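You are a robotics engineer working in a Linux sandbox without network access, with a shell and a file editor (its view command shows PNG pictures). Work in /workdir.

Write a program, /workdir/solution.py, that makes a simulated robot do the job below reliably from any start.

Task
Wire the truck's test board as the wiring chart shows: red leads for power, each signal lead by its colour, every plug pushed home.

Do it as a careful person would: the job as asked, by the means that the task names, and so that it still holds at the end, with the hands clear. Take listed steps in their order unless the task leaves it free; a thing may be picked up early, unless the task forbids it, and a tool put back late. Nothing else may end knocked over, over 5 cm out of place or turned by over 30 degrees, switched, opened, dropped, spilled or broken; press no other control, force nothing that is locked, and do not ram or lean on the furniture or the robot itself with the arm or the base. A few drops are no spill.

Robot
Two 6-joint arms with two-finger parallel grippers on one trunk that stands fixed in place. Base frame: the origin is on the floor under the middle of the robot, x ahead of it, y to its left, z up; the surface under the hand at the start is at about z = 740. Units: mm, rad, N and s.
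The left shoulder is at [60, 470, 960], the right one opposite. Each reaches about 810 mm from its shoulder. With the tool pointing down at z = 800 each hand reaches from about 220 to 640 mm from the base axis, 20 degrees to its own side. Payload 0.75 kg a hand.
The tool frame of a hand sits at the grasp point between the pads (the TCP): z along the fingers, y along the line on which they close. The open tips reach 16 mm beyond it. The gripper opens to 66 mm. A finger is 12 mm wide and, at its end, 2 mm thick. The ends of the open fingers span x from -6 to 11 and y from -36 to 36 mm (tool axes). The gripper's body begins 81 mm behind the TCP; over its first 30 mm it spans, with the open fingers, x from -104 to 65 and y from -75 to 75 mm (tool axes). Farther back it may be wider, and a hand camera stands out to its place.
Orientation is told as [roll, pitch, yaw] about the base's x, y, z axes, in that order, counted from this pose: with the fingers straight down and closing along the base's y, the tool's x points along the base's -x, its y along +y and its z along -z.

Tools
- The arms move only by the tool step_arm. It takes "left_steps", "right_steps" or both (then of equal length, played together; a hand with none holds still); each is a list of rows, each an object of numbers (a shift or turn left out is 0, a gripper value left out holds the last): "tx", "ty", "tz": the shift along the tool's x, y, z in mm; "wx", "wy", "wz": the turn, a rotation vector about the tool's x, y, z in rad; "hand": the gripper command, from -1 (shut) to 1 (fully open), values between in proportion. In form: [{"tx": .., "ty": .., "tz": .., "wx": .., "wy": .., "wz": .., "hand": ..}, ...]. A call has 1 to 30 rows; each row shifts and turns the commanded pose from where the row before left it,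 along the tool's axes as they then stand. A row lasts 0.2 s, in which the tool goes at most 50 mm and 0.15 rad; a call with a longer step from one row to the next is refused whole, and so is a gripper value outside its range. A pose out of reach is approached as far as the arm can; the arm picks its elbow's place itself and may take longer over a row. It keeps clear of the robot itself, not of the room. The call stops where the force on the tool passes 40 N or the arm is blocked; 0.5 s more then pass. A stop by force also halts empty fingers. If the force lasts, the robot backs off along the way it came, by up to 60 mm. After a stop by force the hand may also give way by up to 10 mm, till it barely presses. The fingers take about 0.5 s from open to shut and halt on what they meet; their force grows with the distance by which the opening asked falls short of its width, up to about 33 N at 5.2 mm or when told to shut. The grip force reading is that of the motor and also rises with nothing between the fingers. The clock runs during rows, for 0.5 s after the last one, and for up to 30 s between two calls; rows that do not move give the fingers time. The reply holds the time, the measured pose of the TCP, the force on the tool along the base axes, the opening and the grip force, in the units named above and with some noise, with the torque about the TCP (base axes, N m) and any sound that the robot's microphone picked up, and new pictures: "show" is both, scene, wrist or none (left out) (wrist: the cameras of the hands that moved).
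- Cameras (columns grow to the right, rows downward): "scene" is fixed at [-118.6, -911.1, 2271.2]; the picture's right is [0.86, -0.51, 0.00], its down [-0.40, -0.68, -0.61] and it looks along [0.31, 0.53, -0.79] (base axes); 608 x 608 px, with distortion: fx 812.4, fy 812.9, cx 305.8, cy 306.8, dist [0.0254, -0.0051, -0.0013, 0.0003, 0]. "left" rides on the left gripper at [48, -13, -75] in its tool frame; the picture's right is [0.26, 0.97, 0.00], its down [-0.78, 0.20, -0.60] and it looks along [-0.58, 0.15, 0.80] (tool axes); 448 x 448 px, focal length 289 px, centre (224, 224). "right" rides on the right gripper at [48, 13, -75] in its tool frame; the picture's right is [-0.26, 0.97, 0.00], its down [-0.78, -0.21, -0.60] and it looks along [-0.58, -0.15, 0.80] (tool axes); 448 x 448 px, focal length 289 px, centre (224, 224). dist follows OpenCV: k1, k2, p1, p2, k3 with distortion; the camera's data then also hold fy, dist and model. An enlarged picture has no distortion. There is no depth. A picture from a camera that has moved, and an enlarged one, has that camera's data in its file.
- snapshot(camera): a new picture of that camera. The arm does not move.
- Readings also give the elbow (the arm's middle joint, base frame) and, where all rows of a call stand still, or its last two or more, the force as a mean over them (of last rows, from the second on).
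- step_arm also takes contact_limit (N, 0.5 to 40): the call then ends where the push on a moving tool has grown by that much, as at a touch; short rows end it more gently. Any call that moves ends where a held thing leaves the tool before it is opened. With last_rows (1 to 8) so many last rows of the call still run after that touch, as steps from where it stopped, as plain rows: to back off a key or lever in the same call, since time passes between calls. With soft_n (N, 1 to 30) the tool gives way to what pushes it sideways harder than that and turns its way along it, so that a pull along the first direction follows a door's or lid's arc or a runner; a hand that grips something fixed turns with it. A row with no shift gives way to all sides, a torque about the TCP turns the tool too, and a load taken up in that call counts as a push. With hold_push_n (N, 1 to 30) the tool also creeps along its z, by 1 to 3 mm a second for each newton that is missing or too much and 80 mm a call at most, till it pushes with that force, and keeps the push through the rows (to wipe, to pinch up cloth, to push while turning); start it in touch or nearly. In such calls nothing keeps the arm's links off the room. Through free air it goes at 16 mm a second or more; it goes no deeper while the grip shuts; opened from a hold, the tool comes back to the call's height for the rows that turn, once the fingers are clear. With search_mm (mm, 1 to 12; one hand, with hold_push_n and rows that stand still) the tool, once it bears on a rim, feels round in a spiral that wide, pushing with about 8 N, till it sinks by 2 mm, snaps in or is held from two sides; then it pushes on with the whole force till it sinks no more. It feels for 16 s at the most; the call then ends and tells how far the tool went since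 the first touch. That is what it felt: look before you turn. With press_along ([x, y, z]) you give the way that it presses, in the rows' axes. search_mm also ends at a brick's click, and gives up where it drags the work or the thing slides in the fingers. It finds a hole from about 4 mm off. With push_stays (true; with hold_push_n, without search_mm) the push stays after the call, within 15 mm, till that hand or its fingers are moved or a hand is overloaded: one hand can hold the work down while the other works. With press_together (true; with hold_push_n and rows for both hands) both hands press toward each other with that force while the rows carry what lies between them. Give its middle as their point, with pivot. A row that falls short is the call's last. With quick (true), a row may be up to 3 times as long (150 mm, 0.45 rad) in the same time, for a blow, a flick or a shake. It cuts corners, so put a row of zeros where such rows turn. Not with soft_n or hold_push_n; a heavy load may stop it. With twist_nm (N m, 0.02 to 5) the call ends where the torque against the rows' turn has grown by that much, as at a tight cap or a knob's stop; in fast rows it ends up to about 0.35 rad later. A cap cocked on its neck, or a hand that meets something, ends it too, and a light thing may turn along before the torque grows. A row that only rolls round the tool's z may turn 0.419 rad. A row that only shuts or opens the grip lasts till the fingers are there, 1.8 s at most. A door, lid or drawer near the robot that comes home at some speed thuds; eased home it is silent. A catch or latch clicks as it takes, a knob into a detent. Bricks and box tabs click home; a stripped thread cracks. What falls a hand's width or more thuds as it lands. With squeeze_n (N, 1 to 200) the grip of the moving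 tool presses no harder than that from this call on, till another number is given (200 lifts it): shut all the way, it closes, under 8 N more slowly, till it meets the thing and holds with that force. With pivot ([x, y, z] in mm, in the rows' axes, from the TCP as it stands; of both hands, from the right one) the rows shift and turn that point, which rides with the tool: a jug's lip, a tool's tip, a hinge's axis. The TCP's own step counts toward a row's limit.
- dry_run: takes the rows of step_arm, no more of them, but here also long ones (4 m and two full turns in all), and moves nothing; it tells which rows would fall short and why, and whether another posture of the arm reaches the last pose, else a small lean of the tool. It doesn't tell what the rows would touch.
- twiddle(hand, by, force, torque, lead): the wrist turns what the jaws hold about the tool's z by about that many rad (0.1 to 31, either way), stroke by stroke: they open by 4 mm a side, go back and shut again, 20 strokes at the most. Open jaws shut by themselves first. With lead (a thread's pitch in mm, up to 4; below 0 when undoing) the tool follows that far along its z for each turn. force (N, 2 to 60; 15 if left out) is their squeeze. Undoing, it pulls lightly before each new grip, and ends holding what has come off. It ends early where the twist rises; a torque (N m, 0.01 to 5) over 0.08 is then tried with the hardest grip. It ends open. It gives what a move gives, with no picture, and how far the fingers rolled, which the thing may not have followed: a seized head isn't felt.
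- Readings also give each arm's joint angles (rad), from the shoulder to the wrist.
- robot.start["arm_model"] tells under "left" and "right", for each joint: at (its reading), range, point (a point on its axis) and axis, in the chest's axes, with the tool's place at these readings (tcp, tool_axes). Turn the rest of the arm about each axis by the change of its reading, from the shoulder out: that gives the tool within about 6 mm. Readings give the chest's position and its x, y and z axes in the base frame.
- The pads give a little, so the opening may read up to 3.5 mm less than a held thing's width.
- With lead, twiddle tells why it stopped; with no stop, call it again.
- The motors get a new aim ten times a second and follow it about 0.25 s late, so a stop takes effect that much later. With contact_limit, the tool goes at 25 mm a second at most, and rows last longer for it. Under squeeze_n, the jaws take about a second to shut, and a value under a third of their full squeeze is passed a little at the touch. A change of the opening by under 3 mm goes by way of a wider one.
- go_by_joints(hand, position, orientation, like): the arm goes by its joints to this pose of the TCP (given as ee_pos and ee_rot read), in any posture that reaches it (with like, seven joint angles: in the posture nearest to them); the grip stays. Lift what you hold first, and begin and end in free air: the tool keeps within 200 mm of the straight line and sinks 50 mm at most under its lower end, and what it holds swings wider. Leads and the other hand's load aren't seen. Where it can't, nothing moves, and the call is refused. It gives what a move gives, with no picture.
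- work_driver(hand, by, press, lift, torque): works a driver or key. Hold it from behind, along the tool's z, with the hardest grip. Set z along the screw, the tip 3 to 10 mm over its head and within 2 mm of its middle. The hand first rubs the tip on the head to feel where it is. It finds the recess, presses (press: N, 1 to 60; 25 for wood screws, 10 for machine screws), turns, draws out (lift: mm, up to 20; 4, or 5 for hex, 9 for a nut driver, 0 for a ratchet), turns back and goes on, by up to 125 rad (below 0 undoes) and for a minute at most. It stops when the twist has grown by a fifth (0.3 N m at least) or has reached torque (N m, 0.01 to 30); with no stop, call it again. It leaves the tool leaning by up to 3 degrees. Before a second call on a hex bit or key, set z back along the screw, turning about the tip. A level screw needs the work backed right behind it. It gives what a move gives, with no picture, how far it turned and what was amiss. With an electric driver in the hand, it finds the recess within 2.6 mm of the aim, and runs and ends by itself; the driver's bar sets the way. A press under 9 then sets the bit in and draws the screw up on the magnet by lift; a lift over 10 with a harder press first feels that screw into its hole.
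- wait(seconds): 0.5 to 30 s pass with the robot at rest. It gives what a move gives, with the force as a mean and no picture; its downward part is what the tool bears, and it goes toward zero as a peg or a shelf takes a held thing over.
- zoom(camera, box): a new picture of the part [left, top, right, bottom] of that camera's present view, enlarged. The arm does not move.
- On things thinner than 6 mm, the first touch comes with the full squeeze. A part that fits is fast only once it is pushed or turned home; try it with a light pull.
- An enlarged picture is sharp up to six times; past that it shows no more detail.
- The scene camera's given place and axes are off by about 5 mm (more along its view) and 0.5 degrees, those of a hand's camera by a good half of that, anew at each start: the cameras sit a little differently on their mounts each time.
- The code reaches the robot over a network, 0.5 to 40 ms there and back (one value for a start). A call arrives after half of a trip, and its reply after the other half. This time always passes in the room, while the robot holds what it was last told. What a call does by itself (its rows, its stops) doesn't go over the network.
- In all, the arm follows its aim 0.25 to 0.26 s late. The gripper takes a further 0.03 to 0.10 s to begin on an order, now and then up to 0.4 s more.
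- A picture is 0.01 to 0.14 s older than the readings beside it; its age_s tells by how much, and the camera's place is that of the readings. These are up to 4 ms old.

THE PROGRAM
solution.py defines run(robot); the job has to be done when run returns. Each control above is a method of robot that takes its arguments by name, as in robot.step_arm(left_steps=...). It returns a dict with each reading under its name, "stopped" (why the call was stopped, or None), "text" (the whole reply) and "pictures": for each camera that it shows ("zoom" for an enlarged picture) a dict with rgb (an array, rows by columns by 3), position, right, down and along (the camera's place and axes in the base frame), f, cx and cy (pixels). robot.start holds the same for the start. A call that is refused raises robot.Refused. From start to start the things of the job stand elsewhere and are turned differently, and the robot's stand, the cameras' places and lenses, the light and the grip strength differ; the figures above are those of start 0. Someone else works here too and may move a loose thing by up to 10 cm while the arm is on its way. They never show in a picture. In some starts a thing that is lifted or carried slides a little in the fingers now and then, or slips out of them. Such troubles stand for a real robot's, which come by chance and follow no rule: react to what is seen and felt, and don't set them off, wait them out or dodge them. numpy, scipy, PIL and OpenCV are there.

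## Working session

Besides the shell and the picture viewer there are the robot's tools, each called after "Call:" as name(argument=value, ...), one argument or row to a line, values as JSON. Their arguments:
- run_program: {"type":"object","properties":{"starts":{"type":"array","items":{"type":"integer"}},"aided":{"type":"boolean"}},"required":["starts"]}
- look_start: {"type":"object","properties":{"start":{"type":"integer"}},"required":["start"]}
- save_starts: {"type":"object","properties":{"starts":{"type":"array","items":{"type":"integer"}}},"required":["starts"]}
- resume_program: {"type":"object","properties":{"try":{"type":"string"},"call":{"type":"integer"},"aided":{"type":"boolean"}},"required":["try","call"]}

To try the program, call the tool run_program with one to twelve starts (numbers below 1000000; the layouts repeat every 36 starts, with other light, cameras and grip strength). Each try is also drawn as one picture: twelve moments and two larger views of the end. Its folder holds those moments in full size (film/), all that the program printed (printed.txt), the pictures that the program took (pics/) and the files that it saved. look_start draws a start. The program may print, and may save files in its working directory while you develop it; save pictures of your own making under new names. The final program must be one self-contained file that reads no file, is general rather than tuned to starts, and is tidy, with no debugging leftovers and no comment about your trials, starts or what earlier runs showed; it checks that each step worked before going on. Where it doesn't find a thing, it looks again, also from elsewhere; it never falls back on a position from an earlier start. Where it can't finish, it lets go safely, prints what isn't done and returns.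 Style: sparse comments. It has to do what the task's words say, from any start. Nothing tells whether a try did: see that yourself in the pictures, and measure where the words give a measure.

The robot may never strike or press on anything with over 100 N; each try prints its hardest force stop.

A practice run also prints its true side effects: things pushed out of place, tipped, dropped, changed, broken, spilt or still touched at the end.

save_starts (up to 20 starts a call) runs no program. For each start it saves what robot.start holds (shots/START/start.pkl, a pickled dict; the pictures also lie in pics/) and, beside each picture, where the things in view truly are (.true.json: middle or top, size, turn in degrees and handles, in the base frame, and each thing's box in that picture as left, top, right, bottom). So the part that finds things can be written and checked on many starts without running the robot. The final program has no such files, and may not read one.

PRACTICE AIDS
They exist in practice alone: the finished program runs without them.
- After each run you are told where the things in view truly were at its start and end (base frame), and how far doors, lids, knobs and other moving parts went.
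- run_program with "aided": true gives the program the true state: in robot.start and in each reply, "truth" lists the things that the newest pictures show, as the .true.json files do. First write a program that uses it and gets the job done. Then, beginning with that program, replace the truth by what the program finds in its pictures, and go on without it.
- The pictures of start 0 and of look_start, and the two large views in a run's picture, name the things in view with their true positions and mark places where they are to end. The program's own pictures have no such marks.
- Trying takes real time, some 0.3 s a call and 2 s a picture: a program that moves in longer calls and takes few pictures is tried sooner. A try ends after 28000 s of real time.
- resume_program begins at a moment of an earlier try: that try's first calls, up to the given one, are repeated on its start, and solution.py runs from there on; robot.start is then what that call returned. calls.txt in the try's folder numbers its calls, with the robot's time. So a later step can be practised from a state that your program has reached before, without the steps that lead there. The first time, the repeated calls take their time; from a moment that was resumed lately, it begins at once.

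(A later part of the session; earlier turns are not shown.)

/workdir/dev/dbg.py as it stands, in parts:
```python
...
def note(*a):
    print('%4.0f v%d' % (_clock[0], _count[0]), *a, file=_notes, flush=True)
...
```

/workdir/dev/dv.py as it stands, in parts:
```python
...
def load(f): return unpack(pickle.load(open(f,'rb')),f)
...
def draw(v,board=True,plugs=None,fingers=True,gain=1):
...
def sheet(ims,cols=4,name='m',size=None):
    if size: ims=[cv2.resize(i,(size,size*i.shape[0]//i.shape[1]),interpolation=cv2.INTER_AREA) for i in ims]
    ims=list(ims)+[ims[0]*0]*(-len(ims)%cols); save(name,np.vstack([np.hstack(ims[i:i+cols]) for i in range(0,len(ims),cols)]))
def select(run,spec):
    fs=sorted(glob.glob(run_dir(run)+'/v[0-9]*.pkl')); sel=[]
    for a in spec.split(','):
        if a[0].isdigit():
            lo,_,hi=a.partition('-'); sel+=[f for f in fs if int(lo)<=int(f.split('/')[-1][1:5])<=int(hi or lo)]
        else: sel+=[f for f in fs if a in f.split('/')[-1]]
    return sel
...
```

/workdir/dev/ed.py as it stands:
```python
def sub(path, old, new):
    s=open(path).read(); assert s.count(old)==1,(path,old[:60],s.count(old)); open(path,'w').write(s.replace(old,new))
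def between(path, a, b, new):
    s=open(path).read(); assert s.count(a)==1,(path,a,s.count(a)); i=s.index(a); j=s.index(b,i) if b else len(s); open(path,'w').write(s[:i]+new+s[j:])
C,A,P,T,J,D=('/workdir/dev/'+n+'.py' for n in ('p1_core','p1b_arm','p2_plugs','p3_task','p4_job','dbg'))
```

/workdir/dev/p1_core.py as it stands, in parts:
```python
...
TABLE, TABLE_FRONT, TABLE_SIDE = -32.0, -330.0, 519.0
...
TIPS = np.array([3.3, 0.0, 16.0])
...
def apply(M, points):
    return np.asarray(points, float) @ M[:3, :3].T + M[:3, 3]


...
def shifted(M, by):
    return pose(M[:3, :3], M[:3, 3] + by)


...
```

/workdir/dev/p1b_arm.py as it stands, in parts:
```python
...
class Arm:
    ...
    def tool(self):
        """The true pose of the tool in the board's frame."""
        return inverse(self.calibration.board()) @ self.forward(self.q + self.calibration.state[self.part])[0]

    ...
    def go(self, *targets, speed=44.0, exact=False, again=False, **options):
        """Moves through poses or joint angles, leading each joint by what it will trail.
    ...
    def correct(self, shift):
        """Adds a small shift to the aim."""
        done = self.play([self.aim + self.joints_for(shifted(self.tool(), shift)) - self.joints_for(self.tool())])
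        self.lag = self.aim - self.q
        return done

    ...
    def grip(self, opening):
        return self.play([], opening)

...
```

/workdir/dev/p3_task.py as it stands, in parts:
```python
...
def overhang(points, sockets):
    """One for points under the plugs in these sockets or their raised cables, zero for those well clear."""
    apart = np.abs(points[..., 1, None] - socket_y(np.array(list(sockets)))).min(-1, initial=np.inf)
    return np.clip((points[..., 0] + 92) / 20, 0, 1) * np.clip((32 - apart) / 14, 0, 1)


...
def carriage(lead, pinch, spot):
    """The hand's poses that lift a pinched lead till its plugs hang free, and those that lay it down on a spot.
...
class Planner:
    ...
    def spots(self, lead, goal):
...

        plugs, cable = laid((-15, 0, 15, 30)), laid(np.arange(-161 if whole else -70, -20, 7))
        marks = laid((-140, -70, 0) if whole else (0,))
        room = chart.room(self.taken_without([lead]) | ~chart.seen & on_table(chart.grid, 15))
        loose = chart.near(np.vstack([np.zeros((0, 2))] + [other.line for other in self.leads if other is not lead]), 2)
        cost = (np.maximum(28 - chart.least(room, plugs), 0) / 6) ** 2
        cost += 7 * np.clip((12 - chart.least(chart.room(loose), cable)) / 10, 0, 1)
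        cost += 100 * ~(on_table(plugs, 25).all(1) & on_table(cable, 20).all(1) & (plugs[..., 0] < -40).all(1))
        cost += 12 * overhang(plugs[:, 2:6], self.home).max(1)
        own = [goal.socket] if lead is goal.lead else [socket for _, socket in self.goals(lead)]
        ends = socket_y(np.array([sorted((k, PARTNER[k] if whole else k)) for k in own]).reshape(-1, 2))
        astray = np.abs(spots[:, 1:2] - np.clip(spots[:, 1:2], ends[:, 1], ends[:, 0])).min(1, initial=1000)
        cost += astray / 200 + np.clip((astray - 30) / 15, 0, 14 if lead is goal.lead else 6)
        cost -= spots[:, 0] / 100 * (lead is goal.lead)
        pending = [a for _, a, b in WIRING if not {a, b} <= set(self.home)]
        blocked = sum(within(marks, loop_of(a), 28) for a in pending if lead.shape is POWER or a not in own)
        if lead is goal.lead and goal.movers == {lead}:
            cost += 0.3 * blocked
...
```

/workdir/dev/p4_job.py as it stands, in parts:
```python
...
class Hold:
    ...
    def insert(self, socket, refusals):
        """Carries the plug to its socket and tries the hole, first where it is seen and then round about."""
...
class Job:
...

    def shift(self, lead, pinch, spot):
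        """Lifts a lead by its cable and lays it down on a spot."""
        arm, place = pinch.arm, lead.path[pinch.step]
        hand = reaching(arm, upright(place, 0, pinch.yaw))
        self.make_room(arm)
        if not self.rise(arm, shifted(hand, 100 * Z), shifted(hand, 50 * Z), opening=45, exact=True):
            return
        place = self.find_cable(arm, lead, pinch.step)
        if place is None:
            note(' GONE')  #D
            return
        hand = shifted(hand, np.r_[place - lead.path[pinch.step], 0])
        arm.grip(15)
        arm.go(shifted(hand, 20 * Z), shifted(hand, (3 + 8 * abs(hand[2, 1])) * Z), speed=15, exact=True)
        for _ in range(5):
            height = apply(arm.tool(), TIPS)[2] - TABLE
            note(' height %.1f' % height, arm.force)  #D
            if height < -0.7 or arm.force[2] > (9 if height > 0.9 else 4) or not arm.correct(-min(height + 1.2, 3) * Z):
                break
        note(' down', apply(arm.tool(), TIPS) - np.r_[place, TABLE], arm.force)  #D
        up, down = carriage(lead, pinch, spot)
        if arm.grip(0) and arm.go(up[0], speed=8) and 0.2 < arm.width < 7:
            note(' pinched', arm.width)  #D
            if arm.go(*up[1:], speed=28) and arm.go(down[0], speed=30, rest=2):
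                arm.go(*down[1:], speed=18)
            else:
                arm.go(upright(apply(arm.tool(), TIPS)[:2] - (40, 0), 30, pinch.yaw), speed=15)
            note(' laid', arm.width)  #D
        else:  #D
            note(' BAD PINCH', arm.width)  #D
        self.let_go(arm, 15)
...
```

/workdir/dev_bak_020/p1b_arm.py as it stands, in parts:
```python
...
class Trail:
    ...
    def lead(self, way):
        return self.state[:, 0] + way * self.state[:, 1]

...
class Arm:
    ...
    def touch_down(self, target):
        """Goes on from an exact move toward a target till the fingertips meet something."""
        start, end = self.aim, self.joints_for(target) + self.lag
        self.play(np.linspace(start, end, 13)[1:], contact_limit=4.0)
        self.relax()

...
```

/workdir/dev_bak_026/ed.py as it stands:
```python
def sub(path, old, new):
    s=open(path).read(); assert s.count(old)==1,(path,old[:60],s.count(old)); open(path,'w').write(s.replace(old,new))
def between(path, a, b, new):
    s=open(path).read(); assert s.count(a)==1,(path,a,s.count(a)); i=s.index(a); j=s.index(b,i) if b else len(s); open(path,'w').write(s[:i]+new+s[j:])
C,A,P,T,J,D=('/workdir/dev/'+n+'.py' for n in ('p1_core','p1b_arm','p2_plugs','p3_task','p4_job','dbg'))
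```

View /workdir/out/m.png

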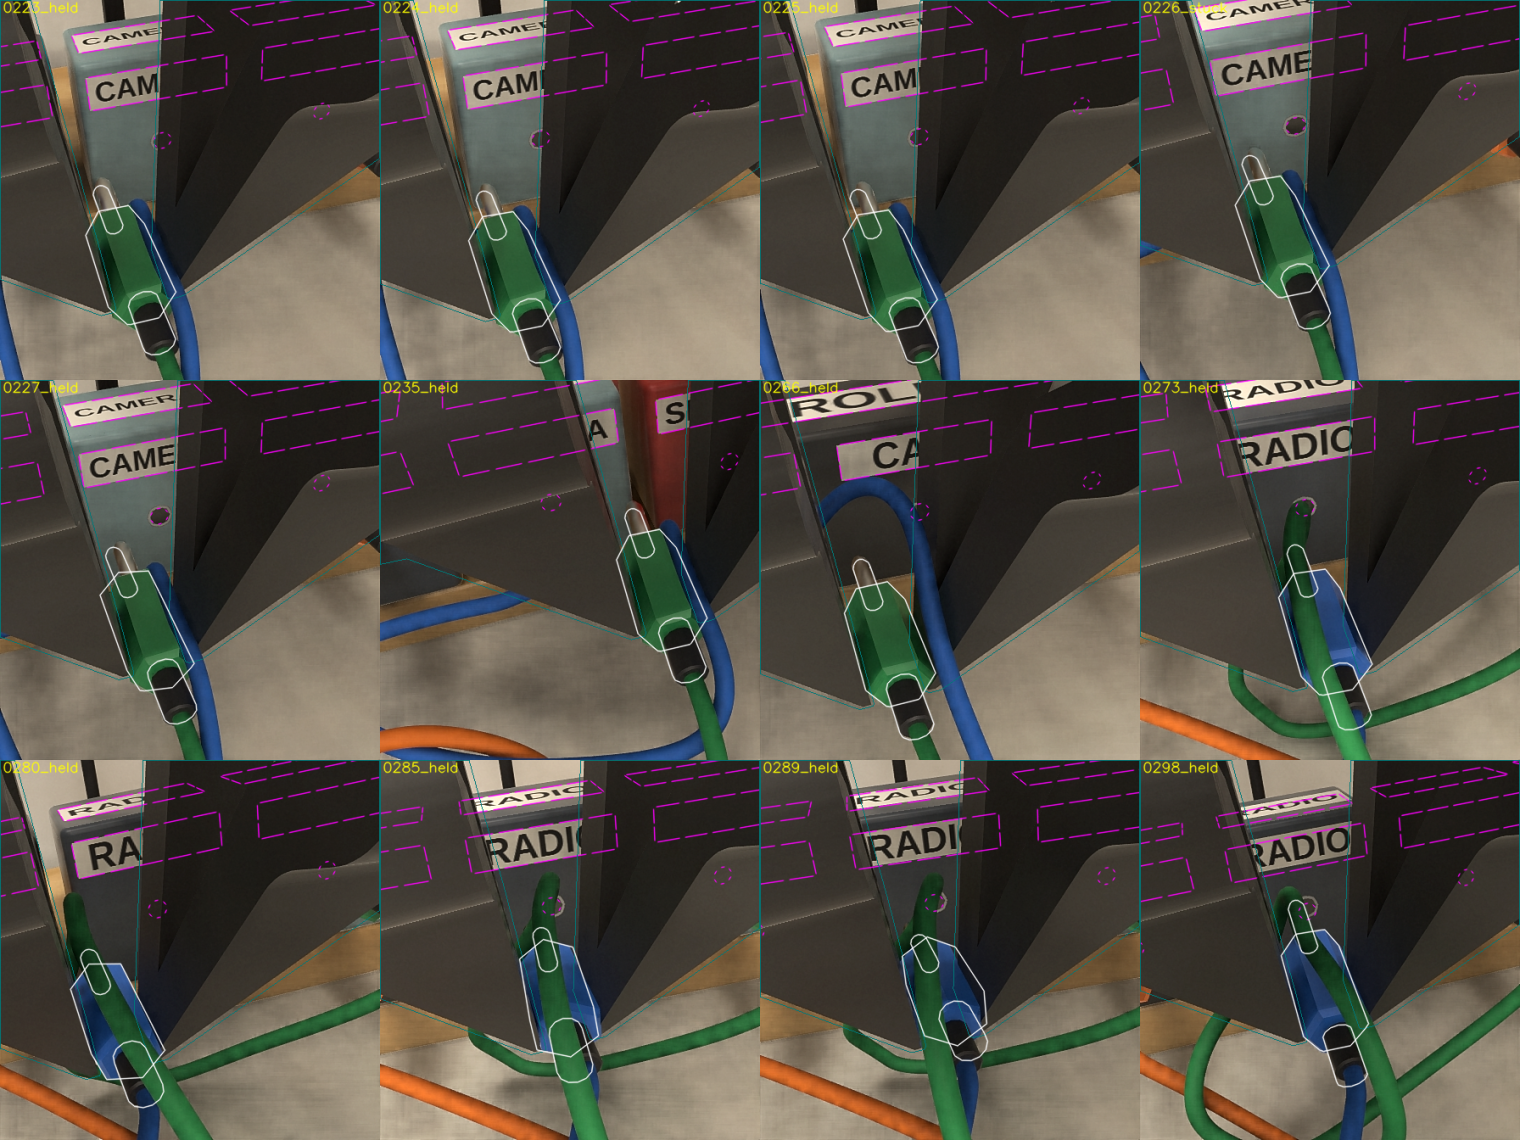

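```bash
cd /workdir/dev; python3 n.py 22:5 | cut -c1-1500;  python3 - <<'E'
from dv import *
fs=[f for f in select('22:5','held') if load(f).name=='right']
gs=[f for f in select('22:8','held') if load(f).name=='right']
sheet([draw(load(f),gain=1.25) for f in fs[1:4]+fs[5:7]+fs[16:18]+fs[-2:-1]+[gs[i] for i in (1,12,13,14)]],4,size=380)
E
```

```text
== 022_start5
37 v5 yel8 | 70 v12 yel6 --0 !HEARD pop !BAD GRIP 0.0x2 | 93 v17 EMPTY 8 | 108 v22 yel3 | 141 v29 yel0 | 179 v36 S:yel* !REACH | 212 v39 yel9 | 244 v46 yel7 | 279 v53 yel8 | 314 v60 yel6 | 353 v67 S:yel* | 387 v71 yel4 | 421 v78 yel2 | 453 v85 S:yel* | 487 v89 yel5 | 519 v96 yel1 | 556 v103 S:blu | 595 v107 S:bla* | 631 v110 bla13 !NOHOLEx3 | 677 v119 S:gre | 711 v123 bla10 | 748 v130 S:pur | 788 v134 ora16 !NOHOLEx3 | 830 v143 ora19 ok2 !NOHOLEx6 | 891 v156 blu17 ok6 !NOHOLE8 | 1033 v185 blu14 ok2 !NOHOLEx6 | 1102 v198 S:pur* -- !BAD PINCH 0.4 | 1125 v201 S:gre* | 1159 v205 gre18 !NOHOLEx3 | 1202 v214 gre15 --1 !NOHOLEx6 !ODD | 1267 v226 gre15 --6 !NOHOLE8 | 1419 v255 gre15 !NOHOLEx3 | 1461 v264 S:pur* | 1489 v267 pur12 !NOHOLEx6 | 1544 v280 pur11 !NOHOLEx3 | 1603 v292 pus3 --1
```

View /workdir/out/m.png

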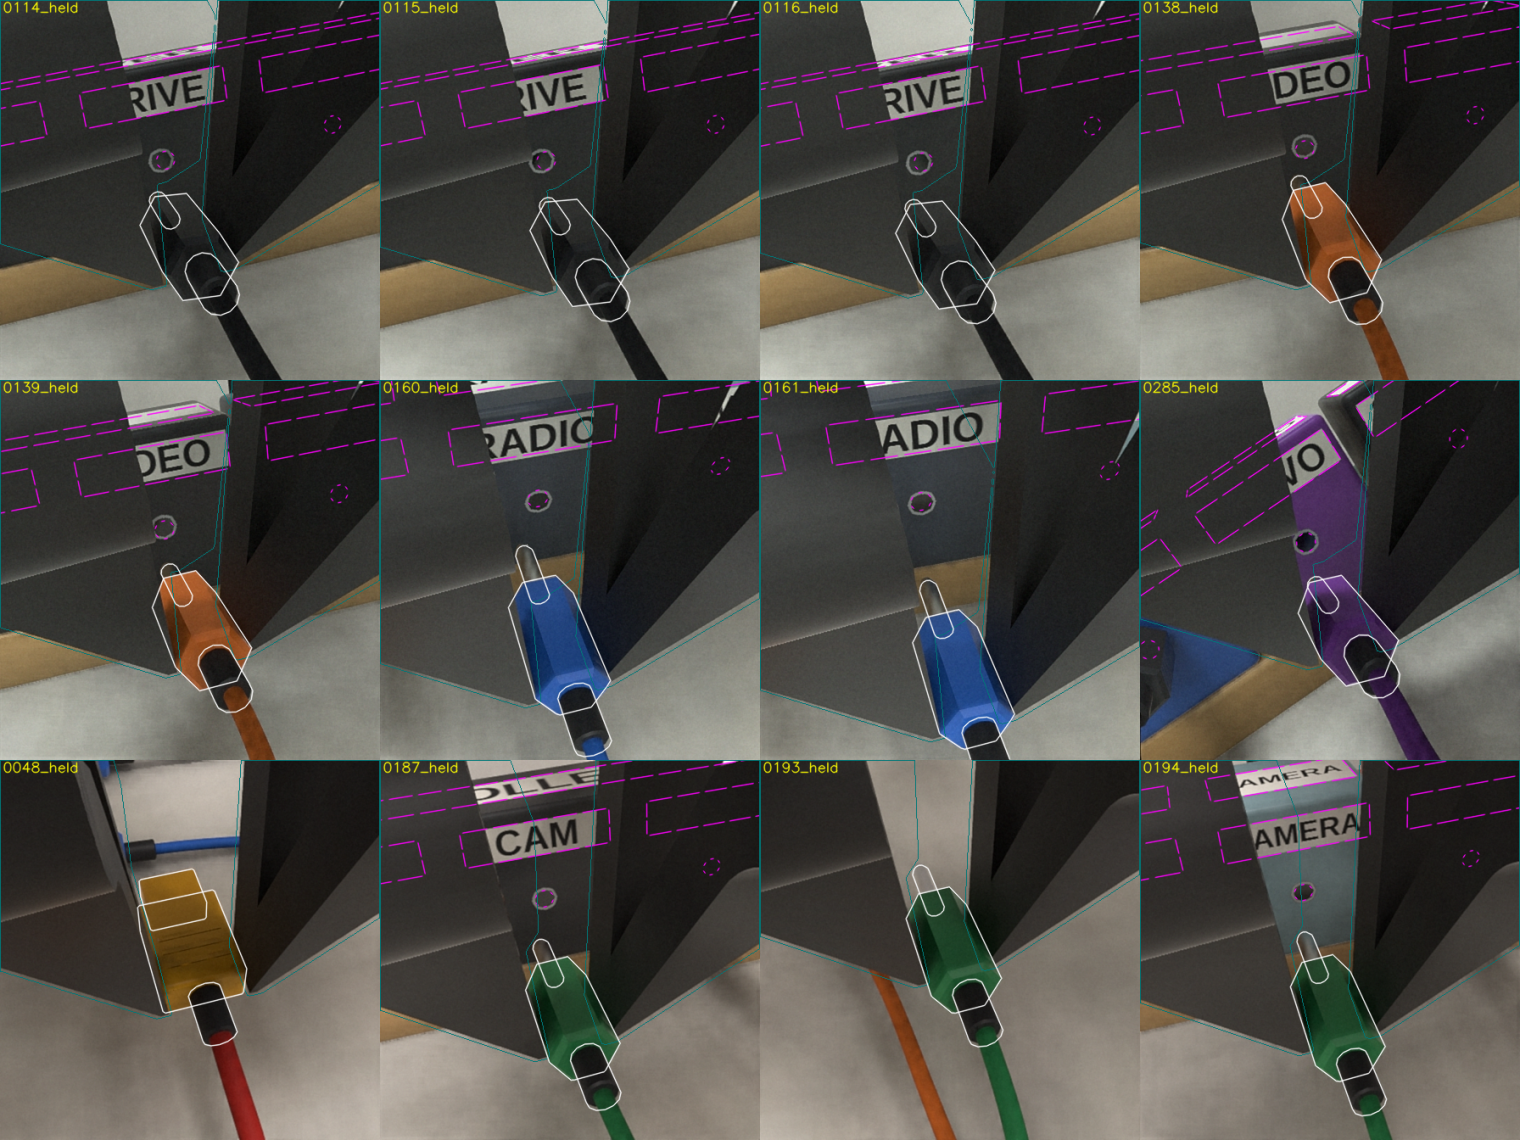

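```bash
cd /workdir/dev; cat w11.py; python3 w11.py 026 | cut -c1-190
```

```text
import sys,glob,re
for d in sorted(glob.glob('/workdir/runs/%s_start*'%sys.argv[1])):
    L=open(d+'/notes.txt').read().split('\n'); out=[]
    for i,l in enumerate(L):
        if 'PLAN shift' in l: w=l.split(); col=w[4][:3]; st=re.search(r"\('(\w)\w+', (\d+)\)",l); hs=[]
        if ' height ' in l: hs.append(l.split()[3])
        if ' down ' in l and 'height' in L[i-1]+L[i-2]: dn=[float(x) for x in re.findall(r'-?\d+\.?\d*',l.split('down')[1])]
        m=re.search(r'(pinched|BAD PINCH) ([-\d.]+)',l)
        if m: out.append('%s %s%s h%.1f F%.0f n%d w%s%s'%(col,st.group(1),st.group(2),dn[2],dn[5],len(hs),m.group(2),'!' if 'BAD' in l else ''))
        m=re.search(r'laid ([-\d.]+)',l)
        if m: out[-1]+='>'+m.group(1)
    if out: print(d[-7:],' | '.join(out))
start13 yel l154 h-0.7 F2 n2 w0.0! | yel l154 h-2.1 F1 n4 w0.0! | yel l154 h-1.5 F0 n3 w0.0! | yel l164 h-1.5 F1 n3 w0.0! | yel l164 h-2.5 F2 n3 w3.2>2.2 | pur r154 h-0.5 F12 n3 w1.0>0.3 | b
start14 yel l154 h-1.6 F7 n3 w1.9>1.9 | blu r154 h-0.3 F5 n3 w1.6>1.4 | yel l154 h0.0 F5 n2 w1.9>1.9 | yel l154 h-0.2 F4 n2 w1.9>1.9 | yel l144 h-0.2 F8 n3 w2.2>2.2 | yel l154 h2.3 F18 n2 w3
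start15 yel l154 h1.5 F12 n2 w2.2>2.2 | yel l154 h-0.0 F10 n3 w2.2>2.2 | yel l154 h0.3 F9 n3 w2.2>2.2 | yel l154 h0.1 F8 n3 w2.6>2.6 | pur r194 h4.2 F26 n2 w3.0! | pur r194 h4.4 F31 n2 w0.7>
start16 yel l154 h-1.7 F2 n3 w2.9>2.9 | yel l154 h0.2 F8 n2 w2.6>2.6 | yel l184 h-0.4 F11 n3 w2.9>2.6 | yel l154 h0.1 F5 n2 w2.9>2.9 | pur r154 h-1.0 F5 n3 w1.0>0.6 | ora r164 h-0.7 F6 n3 w0
start17 blu r154 h-0.8 F5 n3 w1.4>1.0 | yel l144 h0.9 F11 n3 w2.8>2.4 | pur r154 h-1.0 F3 n3 w0.7>0.7 | bla r194 h-1.1 F1 n3 w1.0>1.0 | gre r154 h-1.2 F1 n3 w1.8>0.0 | gre r154 h0.4 F10 n4 w
start18 yel l154 h1.6 F22 n3 w3.1>3.1 | yel l154 h0.5 F12 n3 w2.7>2.7 | yel l144 h0.9 F6 n3 w2.5>2.5 | yel l154 h3.8 F13 n2 w2.7>2.7 | blu r154 h-1.1 F1 n3 w1.9>0.0 | yel l154 h0.7 F8 n2 w2.
start19 blu l154 h1.1 F12 n3 w0.8>0.8 | yel l154 h0.4 F9 n2 w2.8>2.8 | pur r184 h1.6 F12 n2 w1.1>0.8 | yel l154 h-0.7 F5 n3 w3.1>2.8 | gre r144 h1.0 F14 n3 w1.4>1.1 | yel l124 h5.3 F13 n5 w2
start21 yel l154 h1.5 F15 n3 w2.7>2.7 | yel l124 h3.0 F18 n2 w2.7>2.7 | gre r144 h-0.4 F7 n3 w1.1>1.1 | yel l154 h-1.2 F13 n3 w1.9>1.9 | yel l154 h-1.2 F2 n3 w3.0>2.7 | yel l174 h1.4 F10 n2 
```

```bash
cd /workdir/dev; python3 w11.py 026 | tr '|' '\n' | grep -E '!|>0.0|start' | tr '\n' '|' | fold -w 200; echo; python3 w11.py 022 | tr '|' '\n' | grep -E '!|>0.0|start' | tr '\n' '|' | fold -w 200; echo; python3 w11.py 02[26] | tr '|' '\n' | grep -c ' w'; cat w12.py
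```

```text
start13 yel l154 h-0.7 F2 n2 w0.0! | yel l154 h-2.1 F1 n4 w0.0! | yel l154 h-1.5 F0 n3 w0.0! | yel l164 h-1.5 F1 n3 w0.0! |start14 yel l154 h-1.6 F7 n3 w1.9>1.9 | yel l154 h1.0 F9 n2 w5.4! | gre r154 
h2.3 F11 n2 w0.0!|start15 yel l154 h1.5 F12 n2 w2.2>2.2 | pur r194 h4.2 F26 n2 w3.0! | bla r154 h2.8 F20 n2 w0.0! | bla r164 h3.2 F10 n2 w0.0! | bla r144 h3.1 F18 n2 w0.0! | bla r174 h2.8 F23 n2 w0.0!
 | bla r174 h3.8 F25 n2 w0.0! |start16 yel l154 h-1.7 F2 n3 w2.9>2.9 | ora r154 h-1.2 F4 n3 w0.0! | gre r154 h1.5 F24 n3 w0.0! | gre r164 h0.8 F18 n3 w0.0! | gre r134 h0.3 F16 n3 w0.0! | gre r124 h-0.
6 F9 n3 w0.0! | gre r154 h0.2 F12 n3 w0.0! | gre r144 h-0.5 F9 n3 w0.0! | gre r134 h-0.8 F4 n3 w0.0! | gre r184 h-1.5 F6 n3 w0.0! |start17 blu r154 h-0.8 F5 n3 w1.4>1.0 | gre r154 h-1.2 F1 n3 w1.8>0.0
 | gre r134 h-0.4 F8 n3 w0.0! | bla r164 h-2.0 F1 n4 w0.0! |start18 yel l154 h1.6 F22 n3 w3.1>3.1 | blu r154 h-1.1 F1 n3 w1.9>0.0 | gre r154 h0.1 F12 n3 w0.0! | gre r164 h0.2 F6 n2 w0.0! | gre r144 h0
.1 F11 n3 w0.0! | blu r154 h1.2 F11 n3 w0.0! |start19 blu l154 h1.1 F12 n3 w0.8>0.8 | pur r164 h-0.4 F8 n3 w0.0! | pur r124 h-0.8 F4 n3 w0.0! | pur r154 h-0.2 F4 n2 w0.0! |start21 yel l154 h1.5 F15 n3
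 w2.7>2.7 | gre r154 h2.3 F14 n2 w0.0! | gre r174 h1.8 F17 n3 w0.0! | gre r114 h0.2 F20 n3 w8.4! | gre r154 h1.8 F24 n3 w0.0! | pur r154 h0.4 F6 n2 w0.0! | pur r144 h-0.2 F5 n2 w0.0! | gre r154 h-1.1 
F4 n3 w0.0!|
_start0 yel l154 h-0.1 F0 n2 w3.0>2.6 | blu r154 h-0.4 F4 n3 w0.4! | pur r154 h8.4 F0 n2 w0.0! | pur r154 h2.5 F2 n1 w0.0! | pur r134 h2.7 F1 n1 w0.0!|_start1 yel l154 h3.8 F2 n1 w0.0! | yel l134 h4.5
 F0 n1 w0.0! | yel l144 h0.8 F0 n4 w0.0! |start10 pur r154 h0.4 F1 n2 w1.0>1.0 | yel l124 h9.2 F1 n1 w0.3! | yel l154 h5.6 F1 n1 w0.0! | yel l174 h8.9 F1 n1 w0.0! | yel l54 h9.6 F1 n1 w0.0! | yel l114
 h9.9 F2 n2 w0.0! | yel l104 h9.4 F2 n4 w0.0! | yel l104 h9.6 F1 n1 w0.0! | yel l214 h33.2 F1 n3 w0.0! | blu l104 h9.7 F1 n3 w0.0! | blu l84 h6.0 F1 n2 w0.0! | yel l74 h6.7 F1 n1 w1.4! |start11 pur r1
54 h0.3 F1 n2 w1.8>0.0 | yel l144 h37.6 F2 n2 w0.0! | blu r154 h2.6 F13 n2 w7.0! | bla r154 h6.9 F0 n4 w0.0! | pur l164 h1.3 F11 n4 w0.3! | bla r164 h11.9 F8 n3 w0.0! | bla r174 h37.2 F1 n4 w0.0! | bl
a l164 h-0.1 F0 n2 w0.0! | bla r144 h9.6 F6 n1 w0.0! | bla r154 h8.7 F6 n1 w0.0! | bla r124 h2.2 F11 n3 w8.4! |_start2 pur r154 h-0.5 F1 n2 w1.1>0.9 | blu r154 h0.9 F2 n1 w1.8>0.0 | gre r154 h-0.6 F1 
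n2 w0.4! | blu r154 h0.6 F4 n2 w0.7>0.0 |_start3 yel l154 h0.1 F2 n2 w3.1>3.1 | bla r154 h5.2 F1 n3 w0.0! | bla r144 h4.6 F1 n2 w0.0! | bla l154 h6.0 F2 n1 w0.0! |_start4 yel l154 h-0.8 F1 n2 w2.6>2.6
 | blu r154 h0.7 F0 n2 w0.0! | blu r164 h0.2 F1 n2 w1.0>0.0 | blu r164 h-0.8 F1 n2 w0.3! | ora r134 h8.0 F0 n1 w0.0! | ora r124 h2.3 F1 n4 w0.0! | ora r194 h0.9 F0 n2 w1.0>0.0 | ora r144 h8.3 F1 n1 w0
.0! |_start5 yel l154 h0.0 F1 n3 w2.2>2.2 | pur r144 h-0.1 F2 n2 w0.4! |_start6 yel l154 h-0.2 F1 n2 w1.9>1.9 | ora r144 h54.2 F2 n2 w0.0! | yel l144 h9.9 F2 n1 w0.0! |_start7 pur r154 h0.8 F7 n2 w1.5
>1.5 | yel l154 h6.4 F1 n2 w0.0! | gre r154 h3.4 F1 n1 w0.0! | gre r164 h4.5 F1 n4 w0.0! | gre r164 h4.0 F1 n2 w0.0! | gre r174 h4.7 F1 n2 w0.0! | gre r184 h0.8 F1 n2 w2.0>0.0 | yel l124 h6.7 F6 n4 w0
.0! | gre r144 h4.9 F2 n4 w0.0! | pur r154 h0.5 F1 n2 w0.0! | gre r174 h5.5 F2 n2 w0.0! | gre r154 h4.8 F1 n1 w0.0! | gre r184 h5.0 F1 n1 w0.0! | yel r154 h38.0 F1 n1 w0.0! | pur r164 h-0.1 F1 n2 w0.0
! | pur r164 h-0.4 F1 n2 w0.0! |_start8 yel l154 h6.4 F2 n1 w0.0! |_start9 blu r154 h0.3 F9 n2 w0.8>0.6 | yel l154 h8.0 F1 n2 w0.0! | yel l144 h8.0 F1 n1 w0.0! | gre r154 h0.5 F1 n2 w0.3! | gre r124 h
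10.9 F1 n4 w0.0! | gre r34 h10.9 F0 n1 w0.0! | gre r194 h10.9 F1 n2 w0.0! | gre r94 h11.5 F1 n1 w0.0! | gre r74 h3.4 F1 n2 w0.3! | gre r54 h1.1 F16 n3 w0.3! | gre r114 h39.9 F1 n2 w0.0! | gre r84 h10.
4 F1 n1 w0.0! |
326
from dv import *
ims=[]
for run,spec in zip(sys.argv[1::2],sys.argv[2::2]):
  for f in select(run,spec):
    if 'cable' not in f: continue
    v=load(f); im=np.clip(v.rgb*1.2,0,255).astype(np.uint8)
    for p in v.project(np.c_[v.path[::5],np.full(62,TABLE+2)]).astype(int).tolist(): cv2.circle(im,p,1,(255,0,255),-1)
    t=apply(v.tool,TIPS); cv2.drawMarker(im,v.project(np.r_[t[:2],TABLE+2]).astype(int).tolist(),(255,255,0),0,10)
    im=np.ascontiguousarray(im[::-1,::-1]); cv2.putText(im,run+' '+f[-14:-10],(3,14),0,.55,(255,255,0),1); ims.append(im)
sheet(ims[:20],5,size=360)
```

```bash
cd /workdir/dev; cat > /tmp/e.py <<'E'
import sys; sys.path.insert(0,'/workdir/dev')
from ed import *
between(J,"        hand = shifted(hand, np.r_[place - lead.path[pinch.step], 0])","            note(' pinched'","""        tilt = hand[2, 1]
        hand = shifted(hand, np.r_[place - lead.path[pinch.step] + np.clip(15 * tilt, -3, 3) * hand[:2, 1], 0])
        arm.grip(15)
        arm.go(shifted(hand, 20 * Z), shifted(hand, (3 + 8 * abs(tilt)) * Z), speed=15, exact=True)
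        for opening in (6, 0) if abs(tilt) > 0.1 else (0,):
            self.touch_down(arm)
            note(' down', apply(arm.tool(), TIPS) - np.r_[place, TABLE], arm.force, 'tilt %.2f' % tilt)  #D
            arm.grip(opening)
        up, down = carriage(lead, pinch, spot)
        if arm.go(up[0], speed=8) and arm.width < 7:
""")
sub(J,"    def shift(self, lead, pinch, spot):",'''    def touch_down(self, arm):
        """Lowers the fingers till they bear on the table."""
        for _ in range(9):
            height = apply(arm.tool(), TIPS)[2] - TABLE
            note(' height %.1f' % height, arm.force)  #D
            touches = arm.force[2] > (9 if height > 0.9 else 4)
            if touches or height < -9 or not arm.correct(-np.clip(height + 1.2, 1.8, 3) * Z):
                break

    def shift(self, lead, pinch, spot):''')
sub(T,"""        cost += 12 * overhang(plugs[:, 2:6], self.home).max(1)
""","""        cost += 12 * overhang(plugs[:, 2:6], self.home).max(1) + np.maximum(np.abs(marks[..., 1]).max(1) - 450, 0) / 8
""")
E
python3 /tmp/e.py; python3 n.py 26:13 | cut -c1-2500;  python3 n.py 26:14 | cut -c1-2500; python3 n.py 26:17 | cut -c1-2500; python3 n.py 26:18 | cut -c1-2500; cat cm.py
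```

```text
== 026_start13
25 v5 S:yel* -- !BAD PINCH 0.0 | 49 v9 S:yel -- !BAD PINCH 0.0 | 75 v13 S:yel* -- !BAD PINCH 0.0 | 101 v17 S:yel* -- !BAD PINCH 0.0 | 124 v20 S:yel* | 160 v24 yel5 | 195 v31 yel1 | 232 v38 yel2 | 267 v45 yel4 | 303 v52 yel7 ok2 | 354 v61 yel9 | 392 v68 yel3 | 432 v75 yel0 | 465 v82 S:pur | 504 v86 S:blu | 541 v90 pur11 | 575 v97 pur12 | 613 v104 S:bla | 647 v108 gre18 | 684 v115 gre15 | 718 v122 bla13 | 755 v129 bla10 | 786 v136 S:blu | 821 v140 ora19 | 853 v147 ora16 | 886 v154 blu14 !FORCE !BAD GRIP 13.3 | 925 v162 blu17 | 963 v169 S:yel* | 1000 v173 S:yel* | 1030 v176 S:yel* | 1060 v179 yel8 | 1097 v186 movyellow --0 | 1127 v191 movyellow --0 | 1154 v196 unpyellow --0 !HEARD pop | 1204 v208 S:yel* | 1236 v211 S:yel* | 1268 v214 S:yel* | 1300 v217 yel8 | 1332 v224 movyellow --0 | 1361 v229 movyellow --0 | 1388 v234 unpyellow --0 !HEARD pop | 1438 v246 S:yel* | 1468 v249 S:yel | 1499 v252 S:yel* | 1534 v255 yel8 --5 !NOHOLE | 1654 v273 S:yel* | 1688 v276 yel8 | 1723 v283 movyellow --0 | 1752 v288 movyellow --0 | 1779 v293 unpyellow --0 !HEARD pop | 1828 v305 S:yel* | 1859 v308 S:yel* | 1892 v311 S:yel*
== 026_start14
26 v5 S:yel* | 59 v8 yel2 --0 !ODD | 90 v14 yel3 | 123 v21 yel0 | 161 v28 S:blu | 203 v32 yel9 --0 !FORCE | 225 v37 yel9 | 265 v44 yel7 | 304 v51 yel8 | 342 v58 yel6 | 376 v65 yel5 | 409 v72 unpyellow --0 !HEARD pop | 452 v82 S:yel | 486 v85 S:yel* | 516 v88 S:yel* | 548 v91 yel5 --1 !FORCE !ODD | 590 v99 yel2 | 628 v106 yel4 | 662 v113 S:yel* | 696 v117 S:yel* -- !FORCE !BAD PINCH 5.4 | 716 v120 yel1 | 752 v127 yel5 | 788 v134 S:pur | 827 v138 S:gre | 865 v142 pur12 | 900 v149 pur11 | 940 v156 S:blu | 973 v160 S:ora | 1007 v164 S:bla* | 1038 v167 bla10 !BAD GRIP 0.0 | 1077 v175 bla13 --6 | 1180 v192 bla13 | 1220 v199 S:blu* | 1252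 v202 blu17 | 1289 v209 blu14 | 1323 v216 S:ora | 1354 v219 S:ora | 1384 v222 S:gre | 1413 v225 ora16 | 1447 v232 ora19 | 1486 v239 S:gre* -- !BAD PINCH 0.0 | 1505 v242 gre18 | 1540 v249 gre15
== 026_start17
25 v5 S:blu | 69 v9 yel8 ok2 | 116 v18 yel6 | 150 v25 yel7 | 190 v32 yel9 | 231 v39 blu17 | 265 v46 blu14 | 297 v53 S:yel* | 334 v56 yel4 | 366 v63 yel2 | 401 v70 yel0 | 437 v77 yel3 | 474 v84 yel5 | 506 v91 yel1 ok2 | 552 v100 S:pur | 592 v104 ora16 | 625 v111 ora19 | 660 v118 S:bla | 693 v122 S:gre !FORCE | 724 v126 S:gre | 760 v130 pur12 | 791 v137 pur11 | 824 v144 S:gre* -- !BAD PINCH 0.0 | 844 v147 S:bla* | 875 v150 S:bla* -- !BAD PINCH 0.0 | 896 v153 S:bla* | 925 v156 bla10 | 962 v163 bla13 | 994 v170 S:gre* | 1029 v174 S:gre* | 1057 v177 S:gre* | 1086 v180 S:gre* | 1116 v183 gre15 | 1150 v190 gre18
== 026_start18
25 v5 S:yel* | 61 v8 S:yel* | 96 v11 yel1 | 132 v18 yel5 | 167 v25 yel2 ok2 | 216 v34 yel4 | 252 v41 S:yel* | 293 v45 S:yel* | 331 v49 yel0 | 368 v56 yel3 | 408 v63 S:blu !FORCE | 448 v67 yel8 | 487 v74 yel6 | 522 v81 S:yel* | 560 v85 yel7 | 592 v92 yel9 | 630 v99 S:pur | 661 v102 S:gre | 695 v105 S:bla* | 728 v109 bla13 | 761 v116 S:blu | 796 v119 bla10 | 828 v126 S:pur | 865 v130 pur11 | 901 v137 pur12 | 936 v144 ora19 | 967 v151 ora16 | 1001 v158 S:blu* | 1033 v161 S:blu* | 1066 v164 S:blu | 1096 v167 S:blu* | 1125 v170 S:gre* | 1161 v174 gre15 | 1193 v181 unpgreen --0 !HEARD pop | 1242 v193 S:gre* -- !BAD PINCH 0.0 | 1263 v196 S:gre -- !BAD PINCH 0.0 | 1282 v199 S:gre* -- !BAD PINCH 0.0 | 1302 v202 S:gre* | 1334 v205 gre15 | 1367 v212 gre18 | 1398 v219 S:blu* | 1427 v222 S:blu* | 1457 v225 S:blu -- !BAD PINCH 0.0 | 1477 v228 S:blu* | 1509 v231 S:blu* !REACH | 1538 v234 blu14 | 1571 v241 blu17
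import sys,glob,cv2,numpy as np
run=sys.argv[1].replace(':','_start'); lo,hi=int(sys.argv[2]),int(sys.argv[3]); sc=float(sys.argv[4]) if len(sys.argv)>4 else 0.75
fs=[f for f in sorted(glob.glob(f'/workdir/runs/{run}/c0*.jpg')) if lo<=int(f[-8:-4])<=hi]
ims=[cv2.resize(cv2.imread(f),None,fx=sc,fy=sc,interpolation=cv2.INTER_AREA) for f in fs]
cols=2 if sc<=0.8 else 1
while len(ims)%cols: ims.append(ims[0]*0)
cv2.imwrite('/workdir/out/m.png',np.vstack([np.hstack(ims[i:i+cols]) for i in range(0,len(ims),cols)]))
print([f[-8:-4] for f in fs])
```

```bash
cd /workdir/dev; python3 cm.py 026:13 169 217 0.7; python3 n.py 26:13 960 1340 full | grep -E 'goal|PLAN|cost|leads' | cut -c1-170
```

```text
['0169', '0173', '0176', '0179', '0186', '0191', '0196', '0208', '0211', '0214', '0217']
963 v169 leads yel(-199,444|22|1.5/0,1.5/0)
963 v169 goal yellow 6 18.5 ['yellow'] trouble inf
963 v169 shift cost 14.1
963 v169 PLAN shift yellow [-199.4 444.2] for yellow 6 1 ('left', 154) to [-140 170 0.3]
1000 v173 leads yel(-154,99|20|1.5/0,1.5/0)
1000 v173 goal yellow 8 20.2 ['yellow'] trouble inf
1000 v173 shift cost 11.3
1000 v173 PLAN shift yellow [-154.1 99.1] for yellow 8 1 ('left', 154) to [-120 160 0.3]
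1030 v176 leads yel(-139,91|21|1.5/0,1.5/1)
1030 v176 goal yellow 8 23.1 ['yellow'] trouble inf
1030 v176 shift cost 11.2
1030 v176 PLAN shift yellow [-138.6 90.9] for yellow 8 1 ('left', 154) to [-110 160 0.3]
1060 v179 leads yel(-154,146|24|1.5/1,1.5/0)
1060 v179 goal yellow 8 15.4 [] trouble 15.0
1060 v179 PLAN yellow 8 [-124 108] 50 deg cost 3.9 right lean 30 [0 0 0] twist 0.0
1097 v186 leads yel(-114,169|18|1.5/0)
1097 v186 goal yellow 6 -174.9 ['yellow'] trouble inf
1097 v186 move cost 31.6
1097 v186 PLAN move yellow [-113.6 169.1] (array([-140., 180]), np.float64(1.2))
1127 v191 leads yel(-131,163|17|1.5/0)
1127 v191 goal yellow 6 -171.9 ['yellow'] trouble inf
1127 v191 move cost 31.1
1127 v191 PLAN move yellow [-131.2 163.4] (array([-140., 180]), np.float64(1.2))
1154 v196 leads yel(-133,167|18|1.5/0)
1154 v196 goal yellow 6 -171.9 ['yellow'] trouble inf
1154 v196 PLAN unplug yellow [-133.2 167.4] None
1204 v208 leads yel(-110,58|20|1.5/0,1.5/0)
1204 v208 goal yellow 8 19.0 ['yellow'] trouble inf
1204 v208 shift cost 11.6
1204 v208 PLAN shift yellow [-109.6 57.9] for yellow 8 1 ('left', 154) to [-120 160 0.3]
1236 v211 leads yel(-154,80|22|1.5/0,1.5/4)
1236 v211 goal yellow 8 20.1 ['yellow'] trouble inf
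1236 v211 shift cost 11.6
1236 v211 PLAN shift yellow [-153.6 79.6] for yellow 8 1 ('right', 154) to [-120 160 0.3]
1268 v214 leads yel(-148,87|21|1.5/0,1.5/1)
1268 v214 goal yellow 8 29.1 ['yellow'] trouble inf
1268 v214 shift cost 13.7
1268 v214 PLAN shift yellow [-148.2 86.7] for yellow 8 1 ('right', 174) to [-110 160 0.3]
1300 v217 leads yel(-161,144|20|1.5/0,1.5/0)
1300 v217 goal yellow 8 11.2 [] trouble 10.8
1300 v217 PLAN yellow 8 [-178 28] 10 deg cost 0.0 right lean 40 [0 0 0] twist 0.0
1332 v224 leads yel(-123,167|18|1.5/0)
1332 v224 goal yellow 6 -174.9 ['yellow'] trouble inf
1332 v224 move cost 28.8
1332 v224 PLAN move yellow [-122.9 167.5] (array([-140., 180]), np.float64(1.2))
```

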